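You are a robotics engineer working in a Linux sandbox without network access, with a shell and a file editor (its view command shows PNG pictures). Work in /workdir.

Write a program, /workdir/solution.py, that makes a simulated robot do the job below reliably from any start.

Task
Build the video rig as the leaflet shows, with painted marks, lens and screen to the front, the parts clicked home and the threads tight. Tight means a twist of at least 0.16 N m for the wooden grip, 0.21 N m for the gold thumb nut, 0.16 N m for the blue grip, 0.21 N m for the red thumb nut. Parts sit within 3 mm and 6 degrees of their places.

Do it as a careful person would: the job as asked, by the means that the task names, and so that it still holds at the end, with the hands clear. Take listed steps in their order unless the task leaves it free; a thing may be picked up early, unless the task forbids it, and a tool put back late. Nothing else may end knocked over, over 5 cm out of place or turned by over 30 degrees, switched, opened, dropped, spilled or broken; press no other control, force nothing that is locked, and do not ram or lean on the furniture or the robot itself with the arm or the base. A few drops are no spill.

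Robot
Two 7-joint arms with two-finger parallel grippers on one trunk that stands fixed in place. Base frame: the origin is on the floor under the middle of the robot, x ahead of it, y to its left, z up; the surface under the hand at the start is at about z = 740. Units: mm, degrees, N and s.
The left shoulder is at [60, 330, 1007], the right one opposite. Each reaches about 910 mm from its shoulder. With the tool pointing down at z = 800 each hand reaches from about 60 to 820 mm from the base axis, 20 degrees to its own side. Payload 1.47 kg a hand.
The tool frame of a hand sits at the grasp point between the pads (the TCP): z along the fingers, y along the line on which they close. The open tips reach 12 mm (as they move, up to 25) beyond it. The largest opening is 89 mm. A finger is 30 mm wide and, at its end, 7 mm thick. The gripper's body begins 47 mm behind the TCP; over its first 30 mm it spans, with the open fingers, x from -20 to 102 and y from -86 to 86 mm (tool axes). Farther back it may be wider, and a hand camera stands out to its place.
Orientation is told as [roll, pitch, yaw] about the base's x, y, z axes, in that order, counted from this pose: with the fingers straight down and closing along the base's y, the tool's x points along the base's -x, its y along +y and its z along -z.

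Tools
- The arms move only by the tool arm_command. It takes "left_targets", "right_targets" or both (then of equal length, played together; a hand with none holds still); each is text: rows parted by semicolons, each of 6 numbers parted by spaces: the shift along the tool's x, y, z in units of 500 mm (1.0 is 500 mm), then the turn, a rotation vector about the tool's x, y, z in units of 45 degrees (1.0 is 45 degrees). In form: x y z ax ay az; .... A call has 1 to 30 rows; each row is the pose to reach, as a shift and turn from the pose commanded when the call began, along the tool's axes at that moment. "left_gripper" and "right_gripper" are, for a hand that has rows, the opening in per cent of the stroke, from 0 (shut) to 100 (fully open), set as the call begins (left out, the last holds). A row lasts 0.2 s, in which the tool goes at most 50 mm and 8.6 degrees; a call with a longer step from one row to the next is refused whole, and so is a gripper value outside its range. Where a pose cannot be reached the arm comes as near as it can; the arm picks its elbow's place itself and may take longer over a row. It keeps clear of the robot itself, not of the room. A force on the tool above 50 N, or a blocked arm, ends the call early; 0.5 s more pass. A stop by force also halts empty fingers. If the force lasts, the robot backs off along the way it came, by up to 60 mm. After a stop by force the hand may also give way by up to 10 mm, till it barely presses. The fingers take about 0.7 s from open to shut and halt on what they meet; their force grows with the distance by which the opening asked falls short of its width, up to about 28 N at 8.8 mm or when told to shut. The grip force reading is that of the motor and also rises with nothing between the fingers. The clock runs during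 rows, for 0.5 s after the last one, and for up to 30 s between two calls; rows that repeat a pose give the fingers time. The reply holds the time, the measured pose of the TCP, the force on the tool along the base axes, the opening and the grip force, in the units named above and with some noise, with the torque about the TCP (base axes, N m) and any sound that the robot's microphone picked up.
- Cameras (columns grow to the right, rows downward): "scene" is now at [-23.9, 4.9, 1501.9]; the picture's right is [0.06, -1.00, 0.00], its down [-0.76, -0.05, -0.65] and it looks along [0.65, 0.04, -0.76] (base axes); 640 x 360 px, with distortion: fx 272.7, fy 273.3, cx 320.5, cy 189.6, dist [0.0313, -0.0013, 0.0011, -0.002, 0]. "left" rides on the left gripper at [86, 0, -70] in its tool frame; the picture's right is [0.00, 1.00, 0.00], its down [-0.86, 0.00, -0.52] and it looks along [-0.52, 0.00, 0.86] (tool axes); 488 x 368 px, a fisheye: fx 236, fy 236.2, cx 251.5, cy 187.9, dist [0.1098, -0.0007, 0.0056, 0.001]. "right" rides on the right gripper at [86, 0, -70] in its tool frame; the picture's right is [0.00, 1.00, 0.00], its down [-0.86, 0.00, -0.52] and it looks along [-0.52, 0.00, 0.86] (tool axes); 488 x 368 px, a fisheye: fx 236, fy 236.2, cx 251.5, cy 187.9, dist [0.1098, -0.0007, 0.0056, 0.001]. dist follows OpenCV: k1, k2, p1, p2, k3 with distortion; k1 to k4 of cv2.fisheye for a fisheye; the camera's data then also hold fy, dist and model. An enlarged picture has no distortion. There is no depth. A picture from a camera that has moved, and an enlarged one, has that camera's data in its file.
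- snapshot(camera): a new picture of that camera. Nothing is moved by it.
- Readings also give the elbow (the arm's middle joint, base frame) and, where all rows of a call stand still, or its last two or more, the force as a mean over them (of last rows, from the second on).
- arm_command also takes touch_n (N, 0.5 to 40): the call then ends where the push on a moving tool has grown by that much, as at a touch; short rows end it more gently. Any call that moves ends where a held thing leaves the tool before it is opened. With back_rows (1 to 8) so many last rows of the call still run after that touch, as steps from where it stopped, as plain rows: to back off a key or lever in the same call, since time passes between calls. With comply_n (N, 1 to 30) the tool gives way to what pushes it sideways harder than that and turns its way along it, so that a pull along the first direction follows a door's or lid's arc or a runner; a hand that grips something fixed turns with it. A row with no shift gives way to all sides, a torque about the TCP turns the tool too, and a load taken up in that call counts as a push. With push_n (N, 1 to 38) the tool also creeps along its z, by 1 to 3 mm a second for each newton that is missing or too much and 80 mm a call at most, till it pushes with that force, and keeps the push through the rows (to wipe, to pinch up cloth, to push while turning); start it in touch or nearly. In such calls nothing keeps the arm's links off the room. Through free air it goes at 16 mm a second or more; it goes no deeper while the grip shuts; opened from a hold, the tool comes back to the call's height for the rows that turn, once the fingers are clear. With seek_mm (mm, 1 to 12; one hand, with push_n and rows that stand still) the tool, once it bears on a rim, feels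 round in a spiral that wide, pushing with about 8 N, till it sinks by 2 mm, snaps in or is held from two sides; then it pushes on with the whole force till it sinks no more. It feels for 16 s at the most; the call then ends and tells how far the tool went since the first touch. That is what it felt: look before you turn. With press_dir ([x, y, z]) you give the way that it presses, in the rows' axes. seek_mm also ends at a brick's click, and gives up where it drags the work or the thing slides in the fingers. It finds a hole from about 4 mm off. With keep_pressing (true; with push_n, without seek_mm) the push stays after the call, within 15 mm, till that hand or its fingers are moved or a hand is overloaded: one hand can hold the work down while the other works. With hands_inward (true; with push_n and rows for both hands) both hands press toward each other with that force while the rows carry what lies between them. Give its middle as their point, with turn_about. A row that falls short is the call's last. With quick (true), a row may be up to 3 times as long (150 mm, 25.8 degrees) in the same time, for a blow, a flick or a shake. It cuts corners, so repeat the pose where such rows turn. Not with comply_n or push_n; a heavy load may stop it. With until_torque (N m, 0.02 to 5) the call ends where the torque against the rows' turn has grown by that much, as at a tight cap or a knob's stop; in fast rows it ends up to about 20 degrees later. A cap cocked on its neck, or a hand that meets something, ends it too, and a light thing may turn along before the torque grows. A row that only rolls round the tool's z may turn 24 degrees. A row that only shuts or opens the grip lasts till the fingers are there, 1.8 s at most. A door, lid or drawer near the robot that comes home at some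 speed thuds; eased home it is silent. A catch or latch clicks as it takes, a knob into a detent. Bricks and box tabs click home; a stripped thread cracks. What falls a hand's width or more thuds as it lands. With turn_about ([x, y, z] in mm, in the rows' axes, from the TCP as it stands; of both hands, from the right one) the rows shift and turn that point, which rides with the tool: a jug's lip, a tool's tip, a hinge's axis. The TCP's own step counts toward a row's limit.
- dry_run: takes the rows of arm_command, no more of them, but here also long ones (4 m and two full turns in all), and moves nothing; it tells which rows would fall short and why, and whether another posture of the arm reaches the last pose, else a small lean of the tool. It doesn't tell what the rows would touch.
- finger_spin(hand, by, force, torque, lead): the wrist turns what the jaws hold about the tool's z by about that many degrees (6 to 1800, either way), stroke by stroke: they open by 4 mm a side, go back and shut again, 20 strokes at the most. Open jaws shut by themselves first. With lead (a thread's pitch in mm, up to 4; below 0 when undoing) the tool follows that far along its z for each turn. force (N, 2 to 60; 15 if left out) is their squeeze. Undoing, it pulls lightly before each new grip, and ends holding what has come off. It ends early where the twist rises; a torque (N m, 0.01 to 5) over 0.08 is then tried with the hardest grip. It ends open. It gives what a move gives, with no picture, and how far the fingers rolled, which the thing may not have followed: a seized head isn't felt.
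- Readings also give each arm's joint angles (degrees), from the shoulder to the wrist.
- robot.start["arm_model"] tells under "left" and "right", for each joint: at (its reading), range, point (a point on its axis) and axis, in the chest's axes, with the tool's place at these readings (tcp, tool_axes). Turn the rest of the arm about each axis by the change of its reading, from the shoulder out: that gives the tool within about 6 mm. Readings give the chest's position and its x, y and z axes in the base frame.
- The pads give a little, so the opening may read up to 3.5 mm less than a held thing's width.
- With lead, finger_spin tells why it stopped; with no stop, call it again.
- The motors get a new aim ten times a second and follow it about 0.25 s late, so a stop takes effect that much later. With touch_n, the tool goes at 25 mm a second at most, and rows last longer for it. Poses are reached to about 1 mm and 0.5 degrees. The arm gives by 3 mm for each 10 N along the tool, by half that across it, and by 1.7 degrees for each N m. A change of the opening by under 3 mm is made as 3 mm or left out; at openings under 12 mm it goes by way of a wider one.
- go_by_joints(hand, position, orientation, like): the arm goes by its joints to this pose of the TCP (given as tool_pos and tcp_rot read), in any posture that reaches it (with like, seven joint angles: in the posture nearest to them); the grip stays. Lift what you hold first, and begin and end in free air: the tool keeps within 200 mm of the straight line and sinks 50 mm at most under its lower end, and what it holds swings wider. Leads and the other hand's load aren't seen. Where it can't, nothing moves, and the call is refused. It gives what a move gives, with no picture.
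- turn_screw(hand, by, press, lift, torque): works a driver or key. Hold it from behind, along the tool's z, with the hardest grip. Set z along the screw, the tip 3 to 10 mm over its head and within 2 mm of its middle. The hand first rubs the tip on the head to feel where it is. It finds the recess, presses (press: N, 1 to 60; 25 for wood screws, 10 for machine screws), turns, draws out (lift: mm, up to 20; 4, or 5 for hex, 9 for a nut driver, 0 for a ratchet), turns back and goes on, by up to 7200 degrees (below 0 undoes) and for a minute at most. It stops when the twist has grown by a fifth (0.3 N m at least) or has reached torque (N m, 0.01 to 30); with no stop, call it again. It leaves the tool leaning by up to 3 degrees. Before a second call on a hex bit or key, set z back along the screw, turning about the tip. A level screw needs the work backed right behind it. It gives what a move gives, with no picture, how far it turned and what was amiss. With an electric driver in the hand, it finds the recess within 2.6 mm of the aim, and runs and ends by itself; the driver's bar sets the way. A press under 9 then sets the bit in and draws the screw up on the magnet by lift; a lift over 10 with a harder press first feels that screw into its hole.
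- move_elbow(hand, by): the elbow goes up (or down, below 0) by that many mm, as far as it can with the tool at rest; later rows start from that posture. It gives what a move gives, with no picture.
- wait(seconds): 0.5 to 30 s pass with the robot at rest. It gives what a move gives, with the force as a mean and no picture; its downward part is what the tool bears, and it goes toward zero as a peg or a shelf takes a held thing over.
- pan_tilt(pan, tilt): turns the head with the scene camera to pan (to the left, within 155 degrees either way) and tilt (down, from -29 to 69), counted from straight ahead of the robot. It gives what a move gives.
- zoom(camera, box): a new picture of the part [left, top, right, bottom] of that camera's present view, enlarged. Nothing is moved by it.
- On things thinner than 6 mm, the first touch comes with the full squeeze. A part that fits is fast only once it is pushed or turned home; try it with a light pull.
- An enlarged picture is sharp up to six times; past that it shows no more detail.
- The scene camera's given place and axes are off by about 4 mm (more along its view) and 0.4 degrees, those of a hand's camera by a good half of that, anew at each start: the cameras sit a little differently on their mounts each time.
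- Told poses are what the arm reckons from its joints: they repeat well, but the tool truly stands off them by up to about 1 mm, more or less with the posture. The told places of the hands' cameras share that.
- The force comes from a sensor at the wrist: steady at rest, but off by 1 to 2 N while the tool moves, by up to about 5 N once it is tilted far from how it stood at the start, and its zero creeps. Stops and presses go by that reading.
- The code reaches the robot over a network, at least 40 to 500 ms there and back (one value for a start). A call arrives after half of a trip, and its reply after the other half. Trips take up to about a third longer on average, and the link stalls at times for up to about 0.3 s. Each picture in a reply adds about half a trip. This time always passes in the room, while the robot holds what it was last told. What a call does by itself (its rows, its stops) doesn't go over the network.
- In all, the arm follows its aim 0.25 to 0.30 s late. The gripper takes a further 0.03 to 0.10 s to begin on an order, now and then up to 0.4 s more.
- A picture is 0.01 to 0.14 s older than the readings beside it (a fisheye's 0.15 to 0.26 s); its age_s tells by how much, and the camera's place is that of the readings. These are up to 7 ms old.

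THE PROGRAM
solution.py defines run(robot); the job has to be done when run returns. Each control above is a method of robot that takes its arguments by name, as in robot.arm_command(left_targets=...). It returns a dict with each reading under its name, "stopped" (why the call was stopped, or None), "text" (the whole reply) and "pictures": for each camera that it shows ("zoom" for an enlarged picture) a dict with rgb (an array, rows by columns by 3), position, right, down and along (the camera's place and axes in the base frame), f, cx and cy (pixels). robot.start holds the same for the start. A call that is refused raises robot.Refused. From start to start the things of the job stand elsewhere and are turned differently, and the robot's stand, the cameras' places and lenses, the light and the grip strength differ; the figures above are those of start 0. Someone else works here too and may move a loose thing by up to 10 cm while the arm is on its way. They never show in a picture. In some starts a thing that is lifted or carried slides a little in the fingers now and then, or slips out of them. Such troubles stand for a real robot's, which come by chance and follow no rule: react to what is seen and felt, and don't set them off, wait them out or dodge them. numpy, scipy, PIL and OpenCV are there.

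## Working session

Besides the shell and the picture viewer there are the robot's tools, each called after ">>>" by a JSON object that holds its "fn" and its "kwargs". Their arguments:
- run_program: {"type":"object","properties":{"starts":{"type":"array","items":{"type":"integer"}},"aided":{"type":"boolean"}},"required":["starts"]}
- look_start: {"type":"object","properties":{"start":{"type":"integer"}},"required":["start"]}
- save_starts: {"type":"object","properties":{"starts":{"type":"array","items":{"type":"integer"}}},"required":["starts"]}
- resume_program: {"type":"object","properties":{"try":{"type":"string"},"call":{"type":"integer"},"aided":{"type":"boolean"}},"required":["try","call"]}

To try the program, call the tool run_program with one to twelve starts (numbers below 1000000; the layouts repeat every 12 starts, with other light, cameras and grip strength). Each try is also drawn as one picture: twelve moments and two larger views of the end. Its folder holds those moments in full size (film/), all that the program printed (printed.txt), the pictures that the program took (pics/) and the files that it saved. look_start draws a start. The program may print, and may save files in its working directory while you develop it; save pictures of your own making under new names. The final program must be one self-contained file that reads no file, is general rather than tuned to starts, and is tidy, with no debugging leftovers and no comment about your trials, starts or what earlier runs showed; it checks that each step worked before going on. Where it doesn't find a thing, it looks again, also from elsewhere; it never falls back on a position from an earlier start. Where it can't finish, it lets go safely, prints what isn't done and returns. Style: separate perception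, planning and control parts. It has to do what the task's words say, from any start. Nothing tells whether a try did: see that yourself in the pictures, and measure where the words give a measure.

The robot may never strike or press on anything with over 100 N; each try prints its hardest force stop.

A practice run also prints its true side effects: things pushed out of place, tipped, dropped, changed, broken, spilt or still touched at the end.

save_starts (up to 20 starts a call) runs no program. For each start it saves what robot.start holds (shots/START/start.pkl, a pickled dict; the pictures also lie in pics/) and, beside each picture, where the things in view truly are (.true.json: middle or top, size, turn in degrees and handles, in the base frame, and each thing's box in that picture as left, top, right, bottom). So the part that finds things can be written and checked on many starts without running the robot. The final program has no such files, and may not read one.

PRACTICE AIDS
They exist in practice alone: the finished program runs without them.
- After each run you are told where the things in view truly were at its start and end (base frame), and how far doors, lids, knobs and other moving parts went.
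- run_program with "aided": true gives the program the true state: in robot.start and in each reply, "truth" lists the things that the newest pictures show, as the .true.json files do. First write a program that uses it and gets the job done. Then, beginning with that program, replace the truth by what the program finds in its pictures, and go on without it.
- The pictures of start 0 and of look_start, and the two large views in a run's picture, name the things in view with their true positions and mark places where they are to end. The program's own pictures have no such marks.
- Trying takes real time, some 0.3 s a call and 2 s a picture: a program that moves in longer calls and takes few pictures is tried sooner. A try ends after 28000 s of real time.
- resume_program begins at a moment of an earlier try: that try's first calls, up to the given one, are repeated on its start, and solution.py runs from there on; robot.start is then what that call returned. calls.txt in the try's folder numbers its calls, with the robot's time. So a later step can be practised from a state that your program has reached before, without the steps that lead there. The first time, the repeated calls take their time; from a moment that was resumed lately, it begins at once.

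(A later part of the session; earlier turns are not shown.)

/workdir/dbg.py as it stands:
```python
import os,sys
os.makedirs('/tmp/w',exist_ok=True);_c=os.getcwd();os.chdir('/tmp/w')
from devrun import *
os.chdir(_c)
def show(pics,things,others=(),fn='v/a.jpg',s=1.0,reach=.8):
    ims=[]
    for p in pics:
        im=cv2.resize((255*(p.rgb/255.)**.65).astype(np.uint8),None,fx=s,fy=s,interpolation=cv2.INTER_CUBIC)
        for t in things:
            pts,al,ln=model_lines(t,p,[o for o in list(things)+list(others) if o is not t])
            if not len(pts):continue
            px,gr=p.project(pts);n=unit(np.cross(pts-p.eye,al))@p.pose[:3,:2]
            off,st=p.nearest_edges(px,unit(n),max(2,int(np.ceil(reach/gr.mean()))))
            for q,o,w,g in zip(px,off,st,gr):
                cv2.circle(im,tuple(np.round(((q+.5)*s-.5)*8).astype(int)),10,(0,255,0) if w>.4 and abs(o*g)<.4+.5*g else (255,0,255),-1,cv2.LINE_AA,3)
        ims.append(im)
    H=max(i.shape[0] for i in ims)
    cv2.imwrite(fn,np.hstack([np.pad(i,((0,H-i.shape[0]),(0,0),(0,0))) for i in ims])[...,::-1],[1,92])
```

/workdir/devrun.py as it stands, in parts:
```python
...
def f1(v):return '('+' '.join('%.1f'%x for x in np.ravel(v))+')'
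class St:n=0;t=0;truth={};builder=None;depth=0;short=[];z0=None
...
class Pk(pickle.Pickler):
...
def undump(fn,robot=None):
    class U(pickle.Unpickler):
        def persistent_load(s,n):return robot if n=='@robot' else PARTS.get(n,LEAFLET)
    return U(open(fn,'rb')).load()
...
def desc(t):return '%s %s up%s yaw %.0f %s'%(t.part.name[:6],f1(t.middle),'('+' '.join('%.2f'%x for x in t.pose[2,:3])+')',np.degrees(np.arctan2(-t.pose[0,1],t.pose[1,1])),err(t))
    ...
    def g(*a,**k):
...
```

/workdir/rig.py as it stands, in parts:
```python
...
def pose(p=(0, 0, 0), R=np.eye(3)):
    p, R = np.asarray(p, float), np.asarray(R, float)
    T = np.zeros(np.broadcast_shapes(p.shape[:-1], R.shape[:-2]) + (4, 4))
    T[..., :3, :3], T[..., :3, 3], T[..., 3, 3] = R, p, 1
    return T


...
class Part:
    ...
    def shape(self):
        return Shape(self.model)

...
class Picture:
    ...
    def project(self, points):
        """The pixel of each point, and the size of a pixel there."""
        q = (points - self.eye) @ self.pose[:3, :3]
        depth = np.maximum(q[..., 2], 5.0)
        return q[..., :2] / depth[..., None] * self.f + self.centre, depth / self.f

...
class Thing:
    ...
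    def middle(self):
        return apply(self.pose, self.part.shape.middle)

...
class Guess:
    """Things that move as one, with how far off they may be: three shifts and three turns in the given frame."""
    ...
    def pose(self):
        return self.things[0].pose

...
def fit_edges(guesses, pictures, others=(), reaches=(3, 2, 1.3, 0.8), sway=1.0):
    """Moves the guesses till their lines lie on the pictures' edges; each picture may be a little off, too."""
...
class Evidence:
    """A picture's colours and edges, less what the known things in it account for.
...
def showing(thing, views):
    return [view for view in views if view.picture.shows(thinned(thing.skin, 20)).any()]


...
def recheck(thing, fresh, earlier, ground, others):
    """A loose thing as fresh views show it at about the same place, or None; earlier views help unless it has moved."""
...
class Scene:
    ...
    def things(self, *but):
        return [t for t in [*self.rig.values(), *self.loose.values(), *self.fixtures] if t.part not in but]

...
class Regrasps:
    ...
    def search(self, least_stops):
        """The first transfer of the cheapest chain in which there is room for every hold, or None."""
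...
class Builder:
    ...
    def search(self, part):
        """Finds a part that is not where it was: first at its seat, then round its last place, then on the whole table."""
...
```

View /workdir/v/a.jpg

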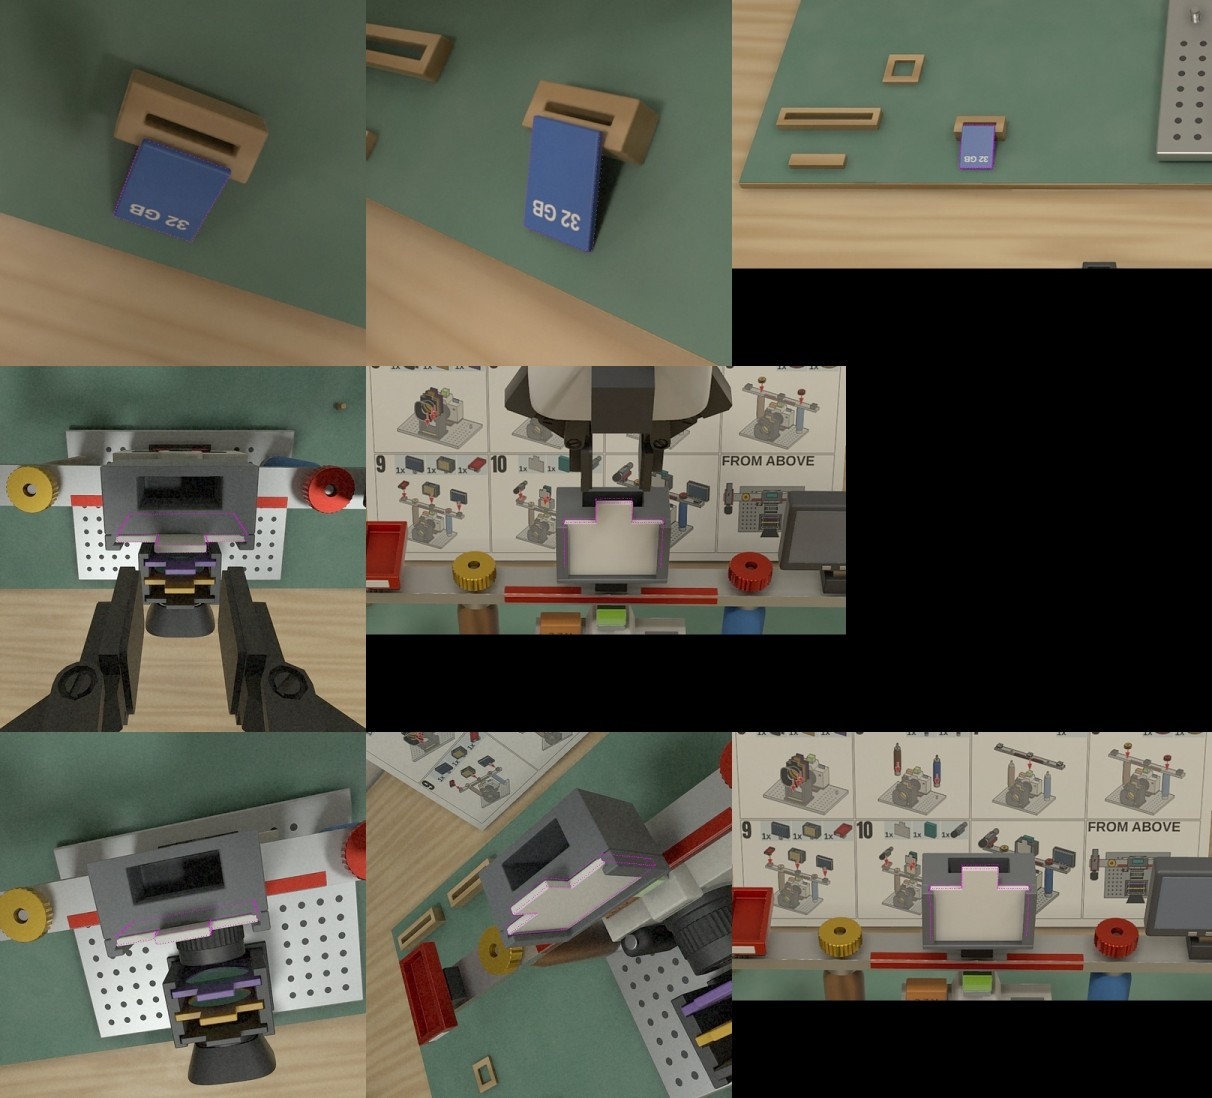

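```bash
cd /workdir && cat runs/02[2489]_start*/log.txt | grep " atseat" | python3 -c "
import sys,re,collections
d=collections.defaultdict(list);no=collections.Counter()
for l in sys.stdin:
    m=re.search(r'atseat (.*?) sup ([\d.]+) col ([\d.]+)',l)
    if m:d[m[1]].append((float(m[2]),float(m[3])))
    else:no[re.search(r'atseat (.*?) NONE',l)[1]]+=1
for k,v in d.items():
    s=sorted(x[0] for x in v);c=sorted(x[1] for x in v)
    print('%-16s n%3d none %d sup'%(k,len(v),no[k]),s[:4],s[len(s)//2],'col',c[:4],c[len(c)//2])
"
cat runs/02[2489]_start*/log.txt | grep "recheck" | grep -v NONE | awk '{print $3}' | sort | uniq -c | tr '\n' ' '; echo; grep -h "recheck memory" runs/02[2489]_start*/log.txt | awk '{ if ($6>762) print}' | cut -c1-120 | head -60
```

```text
filter holder    n 23 none 2 sup [0.48, 0.52, 0.73, 0.76] 0.82 col [0.91, 0.95, 0.96, 0.97] 0.99
release plate    n 16 none 2 sup [0.9, 0.91, 0.91, 0.92] 0.93 col [0.91, 0.92, 0.92, 0.92] 0.94
camera           n 32 none 1 sup [0.62, 0.65, 0.66, 0.67] 0.7 col [0.92, 0.92, 0.92, 0.93] 0.94
orange battery   n 17 none 2 sup [0.89, 0.9, 0.9, 0.9] 0.92 col [0.89, 0.91, 0.91, 0.92] 0.93
bubble level     n 16 none 2 sup [0.94, 0.95, 0.95, 0.96] 0.98 col [0.81, 0.97, 0.98, 0.98] 0.98
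memory card      n 22 none 4 sup [0.81, 0.83, 0.85, 0.86] 0.94 col [0.53, 0.58, 0.63, 0.64] 0.75
purple filter    n 16 none 3 sup [0.76, 0.79, 0.8, 0.8] 0.81 col [0.6, 0.62, 0.63, 0.65] 0.69
yellow filter    n 16 none 1 sup [0.89, 0.91, 0.91, 0.92] 0.96 col [0.76, 0.79, 0.79, 0.8] 0.84
lens hood        n 16 none 0 sup [0.6, 0.61, 0.63, 0.76] 0.78 col [0.54, 0.54, 0.59, 0.89] 0.96
wooden grip      n 16 none 1 sup [0.64, 0.69, 0.78, 0.79] 0.81 col [0.63, 0.77, 0.93, 0.93] 0.95
blue grip        n 16 none 0 sup [0.59, 0.59, 0.85, 0.86] 0.87 col [0.46, 0.74, 0.93, 0.95] 0.97
top bar          n 14 none 1 sup [0.71, 0.77, 0.79, 0.8] 0.82 col [0.81, 0.91, 0.91, 0.92] 0.93
gold thumb nut   n 14 none 2 sup [0.62, 0.87, 0.88, 0.89] 0.9 col [0.66, 0.98, 0.98, 0.99] 0.99
mic mount        n 15 none 4 sup [0.85, 0.85, 0.87, 0.87] 0.9 col [0.91, 0.93, 0.93, 0.94] 0.94
LED light        n 15 none 0 sup [0.8, 0.82, 0.83, 0.86] 0.89 col [0.56, 0.73, 0.83, 0.84] 0.87
monitor          n 15 none 2 sup [0.67, 0.69, 0.69, 0.7] 0.74 col [0.94, 0.95, 0.96, 0.97] 0.98
diffuser         n126 none 12 sup [0.55, 0.56, 0.58, 0.59] 0.63 col [0.54, 0.6, 0.63, 0.64] 0.67
teal battery     n 25 none 5 sup [0.82, 0.83, 0.85, 0.87] 0.93 col [0.79, 0.84, 0.84, 0.86] 0.9
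microphone       n 19 none 0 sup [0.64, 0.65, 0.67, 0.69] 0.76 col [0.86, 0.9, 0.91, 0.91] 0.94
red thumb nut    n 14 none 1 sup [0.87, 0.87, 0.87, 0.87] 0.89 col [0.97, 0.98, 0.98, 0.98] 0.99
     46 LED      33 blue      27 bubble      36 camera      25 diffus      45 filter      41 gold      34 lens      80 memory      50 mic      15 microp      34 monito      71 orange      22 purple      27 red      46 releas      45 teal      67 top      51 wooden      20 yellow 
322  recheck memory (545.2 230.6 764.7) up(0.23 0.06 0.97) yaw 6 err(5.2 0.6 0.7) moved(5.5) v3/2
330  recheck memory (543.7 229.6 765.3) up(0.20 0.02 0.98) yaw 1 err(3.7 -0.4 1.3) moved(1.9) v4/3
375  recheck memory (543.1 282.5 763.2) up(0.19 0.06 0.98) yaw 5 err(3.1 2.5 -0.8) moved(4.7) v4/3
379  recheck memory (540.7 280.7 764.2) up(0.09 0.05 0.99) yaw -0 err(0.7 0.7 0.2) moved(3.2) v6/4
344  recheck memory (543.3 281.0 763.2) up(0.19 0.06 0.98) yaw 5 err(3.3 1.0 -0.8) moved(3.1) v4/3
348  recheck memory (543.1 281.1 764.4) up(0.23 0.08 0.97) yaw 1 err(3.1 1.1 0.4) moved(1.2) v6/4
363  recheck memory (543.2 280.8 764.7) up(0.19 0.05 0.98) yaw 4 err(3.2 0.8 0.7) moved(2.7) v4/3
367  recheck memory (543.3 281.4 764.5) up(0.23 0.08 0.97) yaw 2 err(3.3 1.4 0.5) moved(0.6) v6/4
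450  recheck memory (544.1 281.9 763.6) up(0.19 0.05 0.98) yaw 4 err(4.1 1.9 -0.4) moved(4.3) v4/3
454  recheck memory (540.8 279.6 763.7) up(0.00 -0.00 1.00) yaw -1 err(0.8 -0.4 -0.3) moved(4.0) v6/4
458  recheck memory (540.4 279.2 763.8) up(-0.00 -0.00 1.00) yaw 0 err(0.4 -0.8 -0.2) moved(0.6) v7/6
653  recheck memory (531.6 365.2 764.2) up(0.21 0.01 0.98) yaw 180 err(-3.4 -2.8 0.2) moved(3.5) v3/2
659  recheck memory (531.0 366.1 764.2) up(0.21 0.01 0.98) yaw -180 err(-4.0 -1.9 0.2) moved(1.0) v5/3
792  recheck memory (541.0 281.2 762.9) up(0.05 0.03 1.00) yaw 2 err(1.0 1.2 -1.1) moved(2.8) v4/3
796  recheck memory (539.1 279.4 765.1) up(-0.00 -0.00 1.00) yaw 0 err(-0.9 -0.6 1.1) moved(3.5) v6/4
841  recheck memory (626.8 -51.9 763.1) up(1.00 0.00 0.00) yaw 29 err(0.8 0.1 1.1) moved(0.5) v7/4
853  recheck memory (584.8 -68.0 762.8) up(1.00 0.00 0.00) yaw 30 err(0.8 -0.0 0.8) moved(10.0) v2/0
863  recheck memory (566.2 -68.3 762.9) up(1.00 0.00 -0.00) yaw 30 err(0.2 -0.3 0.9) moved(1.5) v2/0
873  recheck memory (579.2 -78.6 763.2) up(1.00 -0.01 0.01) yaw 31 err(0.2 -0.6 1.2) moved(3.5) v2/0
883  recheck memory (566.4 -67.5 762.9) up(1.00 0.00 -0.00) yaw 31 err(0.4 -0.5 0.9) moved(3.1) v2/0
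893  recheck memory (577.9 -77.8 763.2) up(1.00 0.00 0.01) yaw 31 err(0.9 0.2 1.2) moved(4.6) v2/0
903  recheck memory (555.9 -69.5 763.0) up(1.00 0.00 -0.00) yaw 31 err(-0.1 -0.5 1.0) moved(1.5) v2/0
913  recheck memory (571.5 -69.7 762.9) up(1.00 0.00 -0.00) yaw 31 err(0.5 -0.7 0.9) moved(4.4) v2/0
923  recheck memory (583.7 -81.0 763.1) up(1.00 -0.01 -0.01) yaw 32 err(0.7 0.0 1.1) moved(3.5) v2/0
612  recheck memory (543.4 282.5 763.4) up(0.20 0.05 0.98) yaw 5 err(3.4 2.5 -0.6) moved(6.1) v4/3
616  recheck memory (539.2 280.5 764.0) up(0.00 -0.00 1.00) yaw -1 err(-0.8 0.5 0.0) moved(4.7) v6/4
620  recheck memory (539.3 280.5 764.0) up(-0.00 0.00 1.00) yaw 1 err(-0.7 0.5 0.0) moved(0.2) v7/6
685  recheck memory (540.6 282.0 762.0) up(0.06 0.05 1.00) yaw 2 err(0.6 2.0 -2.0) moved(2.0) v6/3
689  recheck memory (538.6 280.2 764.0) up(0.00 -0.00 1.00) yaw 0 err(-1.4 0.2 0.0) moved(3.4) v7/6
344  recheck memory (536.3 278.5 766.8) up(-0.17 -0.06 0.98) yaw -4 err(-3.7 -1.5 2.8) moved(4.8) v1/3
348  recheck memory (540.6 279.6 765.6) up(-0.00 -0.00 1.00) yaw 0 err(0.6 -0.4 1.6) moved(4.6) v3/1
352  recheck memory (540.9 279.7 765.6) up(0.00 -0.00 1.00) yaw -1 err(0.9 -0.3 1.6) moved(0.3) v5/3
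410  recheck memory (539.6 279.9 764.4) up(0.00 0.00 1.00) yaw 0 err(-0.4 -0.1 0.4) moved(0.7) v5/3
419  recheck memory (540.0 279.5 764.3) up(0.00 0.00 1.00) yaw -0 err(-0.0 -0.5 0.3) moved(0.5) v7/5
398  recheck memory (543.2 281.5 762.8) up(0.18 0.05 0.98) yaw 5 err(3.2 1.5 -1.2) moved(4.8) v4/3
402  recheck memory (542.0 280.2 763.9) up(0.18 0.07 0.98) yaw 1 err(2.0 0.2 -0.1) moved(2.1) v6/4
416  recheck memory (539.6 279.8 764.3) up(0.09 -0.03 -1.00) yaw -178 err(0.6 -0.2 0.3) moved(1.6) v2/0
429  recheck memory (541.0 279.0 766.3) up(0.17 0.04 0.99) yaw 2 err(1.0 -1.0 2.3) moved(1.2) v2/0
443  recheck memory (538.4 278.9 767.3) up(0.07 0.06 1.00) yaw 0 err(-0.6 -1.1 3.3) moved(1.9) v2/0
457  recheck memory (538.6 278.3 765.0) up(0.00 -0.00 1.00) yaw 0 err(-0.4 -1.7 1.0) moved(3.3) v2/0
274  recheck memory (540.6 329.9 764.0) up(0.00 0.00 1.00) yaw 0 err(0.6 -0.1 0.0) moved(0.3) v4/2
280  recheck memory (540.3 329.7 764.1) up(0.00 -0.00 1.00) yaw -0 err(0.3 -0.3 0.1) moved(0.3) v6/4
317  recheck memory (546.7 230.8 762.5) up(-0.21 -0.06 0.98) yaw -175 err(6.7 0.8 -1.5) moved(6.2) v1/2
325  recheck memory (543.6 231.1 764.3) up(-0.22 -0.01 0.98) yaw -180 err(3.6 1.1 0.3) moved(3.5) v2/1
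323  recheck memory (544.3 282.6 763.9) up(0.19 0.06 0.98) yaw 5 err(4.3 2.6 -0.1) moved(4.0) v4/3
332  recheck memory (542.1 281.5 764.9) up(0.12 0.06 0.99) yaw 1 err(2.1 1.5 0.9) moved(2.6) v6/4
327  recheck memory (541.1 280.3 763.9) up(0.00 0.00 1.00) yaw 1 err(1.1 0.3 -0.1) moved(2.4) v4/3
336  recheck memory (540.8 280.0 764.1) up(-0.00 -0.00 1.00) yaw 0 err(0.8 0.0 0.1) moved(0.4) v6/4
331  recheck memory (540.3 281.1 763.6) up(0.00 0.00 1.00) yaw 1 err(0.3 1.1 -0.4) moved(1.1) v4/3
335  recheck memory (540.4 280.6 764.0) up(0.00 -0.00 1.00) yaw -0 err(0.4 0.6 -0.0) moved(0.6) v6/4
```

```bash
cd /workdir && cat > q3.py <<'EOF'
from dbg import *
import glob
_s=rig.sighting_at
def sa(part,T,views,ground,known,spread=1.5):
    r=_s(part,T,views,ground,known,spread)
    if r:
        vs=showing(r.thing,views);g=Guess([r.thing],[.01]*6);fit_edges([g],[v.picture for v in vs],known,(.8,.8))
        print('   ',len(views),'from',f1(Thing(part,T).middle),'->',desc(r.thing),'merit %.0f q %.2f area %.0f sup %.2f seen %.0f'%(r.merit,r.quality,r.area,g.support,g.seen))
    return r
rig.sighting_at=sa
for fn in sys.argv[1:]:
  for f in sorted(glob.glob('runs/'+fn+'*look*')):
    o=undump(f);thing,pics,ground,others=o[:4];t0=time.time()
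    if o[-1]:St.truth={o[-1]['name']:o[-1]}
    print(f,desc(thing),[p.camera for p in pics],[p.camera for p in o[4]])
    mk=lambda ps:[Evidence(p,ground,[t for t in others if t.part is not PLATE]) for p in ps]
    r=rig.recheck(thing,mk(pics),mk(o[4]),ground,others)
    print(f[9:-9],r and desc(r),'%.0fs'%(time.time()-t0),flush=True)
EOF
python3 q3.py 029_start28/k/0317 028_start26/k/0398 | cut -c1-170
```

```text
runs/029_start28/k/0317_look.pkl memory (540.5 229.8 762.7) up(-0.00 0.00 1.00) yaw -1 err(0.5 -0.2 -1.3) ['left', 'scene'] ['scene', 'left']
    3 from (542.5 229.5 762.8) -> memory (544.0 230.1 764.1) up(-0.22 -0.05 0.97) yaw -177 err(4.0 0.1 0.1) merit 272 q 0.64 area 245 sup 0.85 seen 211
    3 from (545.7 229.4 763.2) -> memory (544.0 230.1 764.2) up(0.22 0.05 0.97) yaw 3 err(4.0 0.1 0.2) merit 265 q 0.64 area 218 sup 0.86 seen 207
    3 from (541.8 228.5 763.5) -> memory (543.9 229.9 764.2) up(0.22 -0.04 -0.98) yaw -178 err(3.9 -0.1 0.2) merit 229 q 0.67 area 285 sup 0.85 seen 207
    3 from (545.0 230.8 763.8) -> memory (544.0 230.1 764.2) up(0.22 -0.05 -0.97) yaw -177 err(4.0 0.1 0.2) merit 226 q 0.67 area 298 sup 0.84 seen 208
    3 from (542.5 234.3 756.4) -> memory (541.4 233.5 757.8) up(-0.56 -0.82 -0.09) yaw 93 err(1.4 3.5 -6.2) merit 149 q 0.38 area 9 sup 0.59 seen 257
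    3 from (543.9 228.2 763.1) -> memory (542.4 228.9 765.4) up(-0.03 -0.96 -0.28) yaw 153 err(2.4 -1.1 1.4) merit 144 q 0.48 area 307 sup 0.44 seen 219
    3 from (540.5 229.8 762.7) -> memory (537.5 228.3 763.9) up(-0.18 -0.03 0.98) yaw -1 err(-2.5 -1.7 -0.1) merit 258 q 0.54 area 233 sup 0.71 seen 242
    2 from (537.5 228.3 763.9) -> memory (537.8 228.1 764.0) up(-0.19 -0.03 0.98) yaw -1 err(-2.2 -1.9 0.0) merit 118 q 0.48 area 38 sup 0.76 seen 130
    1 from (542.8 229.5 763.0) -> memory (542.5 229.4 762.8) up(-0.00 -0.00 1.00) yaw -179 err(2.5 -0.6 -1.2) merit 123 q 0.54 area 121 sup 0.72 seen 122
    1 from (549.5 231.6 762.6) -> memory (546.8 230.8 762.5) up(-0.21 -0.06 0.98) yaw -175 err(6.8 0.8 -1.5) merit 151 q 0.72 area 114 sup 0.98 seen 99
    1 from (551.1 230.1 760.4) -> memory (551.3 232.1 759.5) up(0.15 0.97 -0.19) yaw -58 err(11.3 2.1 -4.5) merit 91 q 0.60 area 153 sup 0.80 seen 94
    1 from (549.4 231.8 763.2) -> memory (546.4 230.7 762.7) up(0.21 -0.05 -0.98) yaw -175 err(6.4 0.7 -1.3) merit 127 q 0.69 area 116 sup 0.98 seen 97
    1 from (542.5 229.3 762.8) -> memory (542.5 229.4 762.8) up(0.00 -0.00 -1.00) yaw -179 err(2.5 -0.6 -1.2) merit 95 q 0.52 area 90 sup 0.72 seen 123
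    1 from (549.3 230.0 763.4) -> memory (548.2 230.2 763.1) up(0.08 -0.96 -0.26) yaw 175 err(8.2 0.2 -0.9) merit 69 q 0.50 area 127 sup 0.57 seen 94
    1 from (540.5 229.8 762.7) -> memory (538.0 227.9 763.8) up(-0.18 -0.06 0.98) yaw -3 err(-2.0 -2.1 -0.2) merit 109 q 0.46 area 41 sup 0.74 seen 131
start28/k/0317 memory (546.8 230.8 762.5) up(-0.21 -0.06 0.98) yaw -175 err(6.8 0.8 -1.5) 2s
runs/028_start26/k/0398_look.pkl memory (539.8 278.9 765.0) up(0.00 0.00 1.00) yaw 1 err(-0.2 -1.1 1.0) ['left', 'scene'] ['scene', 'scene', 'left']
    4 from (539.0 279.8 765.1) -> memory (543.5 281.4 762.9) up(0.19 0.06 0.98) yaw 5 err(3.5 1.4 -1.1) merit 346 q 0.75 area 379 sup 0.89 seen 258
    4 from (545.4 279.6 763.8) -> memory (544.1 281.3 762.9) up(-0.11 -0.97 -0.21) yaw 133 err(4.1 1.3 -1.1) merit 226 q 0.54 area 366 sup 0.60 seen 278
    4 from (540.9 279.2 765.0) -> memory (542.5 280.7 763.2) up(0.20 0.94 -0.26) yaw -58 err(2.5 0.7 -0.8) merit 224 q 0.55 area 571 sup 0.51 seen 289
    4 from (534.9 279.0 764.8) -> memory (536.9 279.1 763.1) up(0.21 0.03 0.98) yaw 180 err(-3.1 -0.9 -0.9) merit 290 q 0.58 area 419 sup 0.62 seen 294
    4 from (544.7 280.2 764.5) -> memory (543.6 281.4 763.0) up(-0.20 -0.06 0.98) yaw -175 err(3.6 1.4 -1.0) merit 349 q 0.72 area 376 sup 0.89 seen 259
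    4 from (539.5 280.2 765.4) -> memory (543.4 281.3 763.2) up(0.20 -0.06 -0.98) yaw -175 err(3.4 1.3 -0.8) merit 297 q 0.75 area 417 sup 0.88 seen 260
    4 from (539.8 278.9 765.0) -> memory (543.5 281.4 763.0) up(0.19 0.06 0.98) yaw 5 err(3.5 1.4 -1.0) merit 347 q 0.74 area 377 sup 0.89 seen 259
    4 from (543.5 281.4 759.3) -> memory (542.8 285.2 760.6) up(0.28 0.96 -0.08) yaw 111 err(2.8 5.2 -3.4) merit 116 q 0.44 area 198 sup 0.57 seen 268
    2 from (543.5 281.4 763.0) -> memory (543.2 281.5 762.8) up(0.18 0.05 0.98) yaw 5 err(3.2 1.5 -1.2) merit 171 q 0.78 area 215 sup 0.94 seen 100
start26/k/0398 memory (543.2 281.5 762.8) up(0.18 0.05 0.98) yaw 5 err(3.2 1.5 -1.2) 2s
```

```bash
cd /workdir && cat > q4.py <<'EOF'
from dbg import *
ims=[]
for f in ['runs/029_start28/k/0317_look.pkl','runs/028_start26/k/0398_look.pkl']:
    o=undump(f);thing,pics,ground,others=o[:4];tr=o[-1];print(tr)
    v=[Evidence(p,ground,[t for t in others if t.part is not PLATE]) for p in pics]
    T=pose(np.array(tr['centre'])-thing.part.shape.middle+[0,0,thing.middle[2]-tr['centre'][2]])
    g=Guess([Thing(thing.part,T)],[3,3,.5,.2,.2,3]);fit_edges([g],pics[:1],others);print(desc(g.things[0]),g.support,g.seen)
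    show(pics[:1],[Thing(thing.part,T)],fn='/tmp/a.png',s=3);a=cv2.imread('/tmp/a.png')
    show(pics[:1],g.things,fn='/tmp/a.png',s=3);b=cv2.imread('/tmp/a.png')
    c=(pics[0].project(g.things[0].middle)[0]*3).astype(int)
    m=cv2.resize((pics[0].free*255).astype(np.uint8),None,fx=3,fy=3)
    ims.append(np.hstack([x[c[1]-300:c[1]+200,c[0]-230:c[0]+230] for x in (a,b,np.dstack([m]*3))]))
cv2.imwrite('v/a.jpg',np.vstack(ims))
EOF
python3 q4.py
```

```text
{'name': 'memory card', 'centre': [540.0, 230.0, 764.0], 'size': [24.0, 2.0, 32.0], 'yaw': -90.0, 'tilt': 0, 'foot_top_z': [748.0, 780.0]}
memory (540.6 228.8 762.7) up(-0.00 0.00 1.00) yaw -0  0.5015021312457878 121.67963890736084
{'name': 'memory card', 'centre': [540.0, 280.0, 764.0], 'size': [24.0, 2.0, 32.0], 'yaw': -90.0, 'tilt': 0, 'foot_top_z': [748.0, 780.0]}
memory (538.9 280.0 765.0) up(-0.00 0.00 1.00) yaw 1  0.5447605380454096 124.37003781304075
```

View /workdir/v/a.jpg

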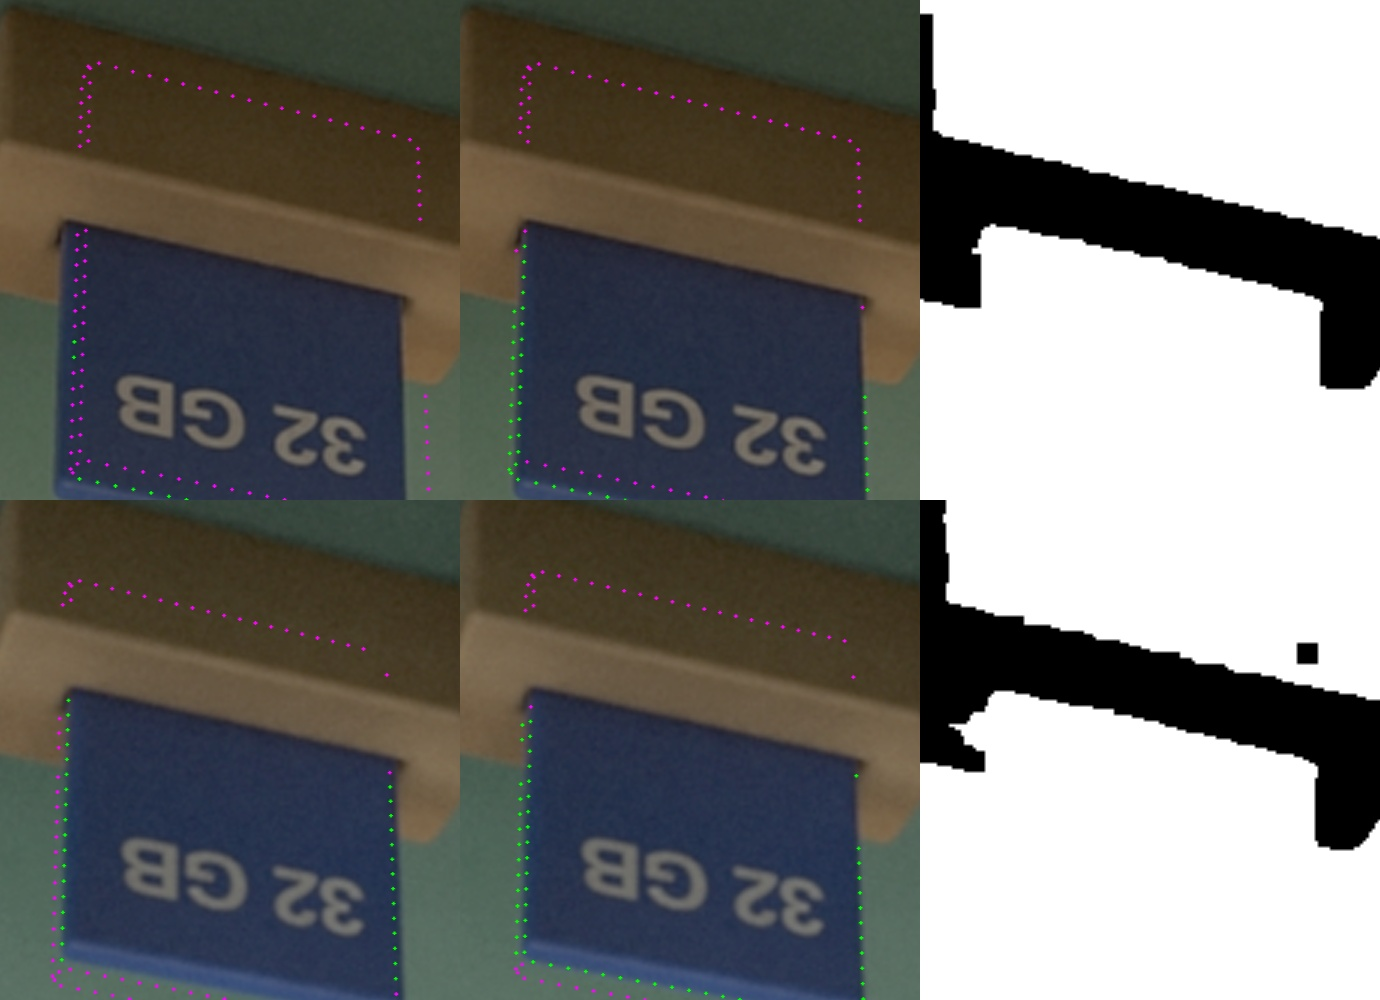

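```bash
cd /workdir && ls && wc -l src/* && cat src/d_perception.py
```

```text
__pycache__
all4.sh
build.py
d1.py
d2.py
data1.py
dbg.py
dcal.py
dd.py
dev.cfg
dev0.py
devrun.py
dkin.py
dmodel.py
e2.py
e3.py
e4.py
edit1.py
fit1.py
fit2.py
fits.txt
k
kin0.py
kv.py
lev.py
lg.sh
log.txt
m1.py
m2.py
mosaic.py
ov
p1.py
p2.py
p3.py
pics
q1.py
q2.py
q3.py
q4.py
r1.py
rectg.py
rig.py
runs
s1.py
s2.pkl
s2.py
s5.pkl
sheet.py
shots
solution.py
src
start0
stub.py
t1.py
t2.py
t3.py
t4.py
t5.py
t6.py
t7.py
t8.py
tile.py
tl.py
v
   270 src/a_common.py
   261 src/b_parts.py
    66 src/c_robot.py
   196 src/d_perception.py
   538 src/e_finding.py
   128 src/e_tracking.py
   757 src/f_planning.py
   428 src/g_control.py
   630 src/h_job.py
  3274 total


# ======================================================================================================
# Perception: pictures, and fitting models to their edges
# ======================================================================================================

def corners(boxes):
    """The eight corners of each box."""
    pick = np.array(list(itertools.product((0, 1), repeat=3)))
    return boxes[:, pick, np.arange(3)]


class Picture:
    """An enlarged picture, with the convex bodies of the robot that may stand in its way."""

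    def __init__(self, shot, camera, mount, robot_bodies):
        axes = Rotation.from_matrix(np.c_[shot["right"], shot["down"], shot["along"]]).as_matrix()
        self.camera, self.rgb, self.f, self.centre = camera, shot["rgb"], shot["f"], np.array([shot["cx"], shot["cy"]])
        self.size = np.array(self.rgb.shape[1::-1])
        self.told = pose(shot["position"], axes)
        self.pose = self.told @ mount
        self.free = ~self.outline(robot_bodies, 1.5)

    @property
    def eye(self):
        return self.pose[:3, 3]

    def project(self, points):
        """The pixel of each point, and the size of a pixel there."""
        q = (points - self.eye) @ self.pose[:3, :3]
        depth = np.maximum(q[..., 2], 5.0)
        return q[..., :2] / depth[..., None] * self.f + self.centre, depth / self.f

    def inside(self, pixels, border=0):
        return ((pixels >= border) & (pixels <= self.size - 1 - border)).all(-1)

    def shows(self, points, border=3):
        pixels = self.project(points)[0]
        at = np.clip(np.round(pixels), 0, self.size - 1).astype(int)
        return self.inside(pixels, border) & self.free[at[..., 1], at[..., 0]]

    def outline(self, bodies, margin=0.0):
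        """The mask of convex bodies given by their corners."""
        mask = np.zeros(self.rgb.shape[:2], np.uint8)
        for points in bodies:
            pixels, grain = self.project(points)
            if grain.max() * self.f > 10:
                hull = cv2.convexHull(np.round(np.clip(pixels, -2e4, 2e4)).astype(np.int32))
                cv2.fillConvexPoly(mask, hull, 1)
                cv2.polylines(mask, [hull], True, 1, int(min(2 * margin / grain.mean(), 20)) + 1)
        return mask > 0

    @cached_property
    def smooth(self):
        return cv2.GaussianBlur(np.sqrt(self.rgb.astype(np.float32)), (0, 0), 0.8)

    def nearest_edges(self, pixels, normals, reach):
        """The offset along each normal to the likeliest edge within reach, and that edge's strength (0 to 1)."""
        steps = np.arange(-reach - 2, reach + 3, dtype=float)
        tangents = normals[:, ::-1] * [-1, 1]
        profile = 0
        for aside in (-1.5, 0, 1.5):
            grid = (pixels[:, None] + steps[:, None] * normals[:, None] + aside * tangents[:, None]).astype(np.float32)
            profile = profile + cv2.remap(self.smooth, grid, None, cv2.INTER_LINEAR, borderMode=cv2.BORDER_REPLICATE) / 3
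        slope = np.linalg.norm(profile[:, 2:] - profile[:, :-2], axis=2)
        steps, middle = steps[2:-2], slope[:, 1:-1]
        peaks = (middle >= slope[:, 2:]) & (middle > slope[:, :-2])
        merit = peaks * np.minimum(middle, 1.5) * np.exp(-0.5 * (steps / (0.6 * reach)) ** 2)
        i, j = np.arange(len(pixels)), merit.argmax(1)
        a, b, c = slope[i, j], slope[i, j + 1], slope[i, j + 2]
        offsets = steps[j] + np.clip(0.5 * (a - c) / np.minimum(a - 2 * b + c, -1e-6), -1, 1)
        return offsets, np.clip((b - 0.2) / 0.5, 0, 1) * (merit.max(1) > 0)


@dataclass(eq=False)
class Thing:
    part: Part
    pose: np.ndarray
    pictures: tuple = ()        # those taken of it since it last moved

    @property
    def middle(self):
        return apply(self.pose, self.part.shape.middle)

    @property
    def skin(self):
        return apply(self.pose, self.part.shape.skin)

    @property
    def bodies(self):
        shape = self.part.shape
        return [apply(self.pose, v) for v, _ in shape.pieces[:shape.solids]]

    def hides(self, points, eye):
        back = inv(self.pose)
        return self.part.shape.hides(apply(back, points), apply(back, eye))


def unhidden(points, eye, things):
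    seen = np.ones(len(points), bool)
    if len(points):
        middle = points.mean(0)
        ray, spread = unit(eye - middle), np.linalg.norm(points - middle, axis=1).max()
        for thing in things:
            offset, room = thing.middle - middle, spread + thing.part.shape.radius
            if offset @ ray > -room and np.linalg.norm(np.cross(offset, ray)) < room:
                seen[seen] = ~thing.hides(points[seen], eye)
    return seen


class Guess:
    """Things that move as one, with how far off they may be: three shifts and three turns in the given frame."""

    def __init__(self, things, spread, frame=None):
        self.things = [Thing(thing.part, thing.pose) for thing in things]
        self.spread = np.array(spread, float)
        self.frame = pose(things[0].middle) if frame is None else frame
        self.moved = np.zeros(6)
        self.doubt = self.spread        # what is left of the spread after a fit
        self.support = 0.0              # the share of its lines that the pictures show
        self.seen = 0.0                 # the length of its lines that were in view

    @property
    def pose(self):
        return self.things[0].pose

    def motion(self, steps):
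        return self.frame @ pose(steps[..., :3], rot(steps[..., 3:])) @ inv(self.frame)

    def move(self, step):
        self.moved = self.moved + step
        for thing in self.things:
            thing.pose = self.motion(step) @ thing.pose


def levers(frame, points, normals):
    """How far shifts and turns of a frame move points along normals."""
    return np.c_[normals @ frame[:3, :3], np.radians(np.cross(points - frame[:3, 3], normals)) @ frame[:3, :3]]


def model_lines(thing, picture, others):
    """The points, directions and lengths of the lines that a thing should show in a picture."""
    shape = thing.part.shape
    pixel, grain = picture.project(thing.middle)
    if not picture.inside(pixel, -1.3 * shape.radius / grain):
        return np.zeros((0, 3)), np.zeros((0, 3)), np.zeros(0)
    index, lengths = shape.visible_edges(apply(inv(thing.pose), picture.eye), 900 if shape.radius > 100 else 400)
    points, along = apply(thing.pose, shape.edge_points[index]), shape.edge_along[index] @ thing.pose[:3, :3].T
    keep = picture.shows(points)
    keep[keep] = unhidden(points[keep], picture.eye, others)
    lengths = lengths * np.linalg.norm(np.cross(unit(points - picture.eye), along), axis=1)
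    return points[keep], along[keep], lengths[keep]


def fit_edges(guesses, pictures, others=(), reaches=(3, 2, 1.3, 0.8), sway=1.0):
    """Moves the guesses till their lines lie on the pictures' edges; each picture may be a little off, too."""
    sways = [0.6 if p.camera == "scene" else 0.15 + np.linalg.norm(p.eye - guesses[0].frame[:3, 3]) / 600 for p in pictures]
    spread = np.concatenate([g.spread for g in guesses] + [sway * np.repeat(sways, 2)])
    total = np.concatenate([g.moved for g in guesses] + [np.zeros(2 * len(pictures))])
    things = [thing for guess in guesses for thing in guess.things]
    lines = {}
    for turn, reach in enumerate(reaches):
        found = []
        for (g, guess), (p, picture) in itertools.product(enumerate(guesses), enumerate(pictures)):
            for thing in guess.things:
                if turn % 2 == 0:
                    points, along, length = model_lines(thing, picture, [t for t in things if t is not thing] + list(others))
                    lines[thing, p] = apply(inv(thing.pose), points), along @ thing.pose[:3, :3], length
                points, along, length = lines[thing, p]
                if not len(points):
                    continue
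                points, along = apply(thing.pose, points), along @ thing.pose[:3, :3].T
                normals = unit(np.cross(points - picture.eye, along))
                flat = normals @ picture.pose[:3, :2]
                pixels, grain = picture.project(points)
                own_sway = 6 * len(guesses) + 2 * p + np.arange(2)
                offsets, strength = picture.nearest_edges(pixels + total[own_sway] / grain[:, None], unit(flat),
                                                          max(2, int(np.ceil(reach / grain.mean()))))
                row = np.zeros((len(points), len(spread)))
                row[:, 6 * g:6 * g + 6], row[:, own_sway] = levers(guess.frame, points, normals), flat
                found.append((row, offsets * grain * np.linalg.norm(flat, axis=1), grain, length, strength, np.full(len(row), g)))
        if not found:
            return
        rows, misses, grains, lengths, strengths, owners = map(np.concatenate, zip(*found))
        weights, step = strengths * lengths / 10 / (0.22 + 0.25 * grains) ** 2, np.zeros(len(spread))
        for _ in range(6):
            robust = weights / (1 + ((misses - rows @ step) / np.maximum(0.35 * reach, 0.4 * grains)) ** 2)
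            normal = (rows.T * robust) @ rows + np.diag(spread ** -2.0)
            step = np.linalg.solve(normal, rows.T @ (robust * misses) - total / spread ** 2)
        total += step
        doubt = np.sqrt(np.diag(np.linalg.inv(normal)))
        close = np.abs(misses - rows @ step) < 0.4 + 0.5 * grains
        for g, guess in enumerate(guesses):
            guess.move(step[6 * g:6 * g + 6])
            guess.doubt, guess.seen = doubt[6 * g:6 * g + 6], lengths[owners == g].sum()
            guess.support = (lengths * strengths * close)[owners == g].sum() / max(guess.seen, 1e-6)
```

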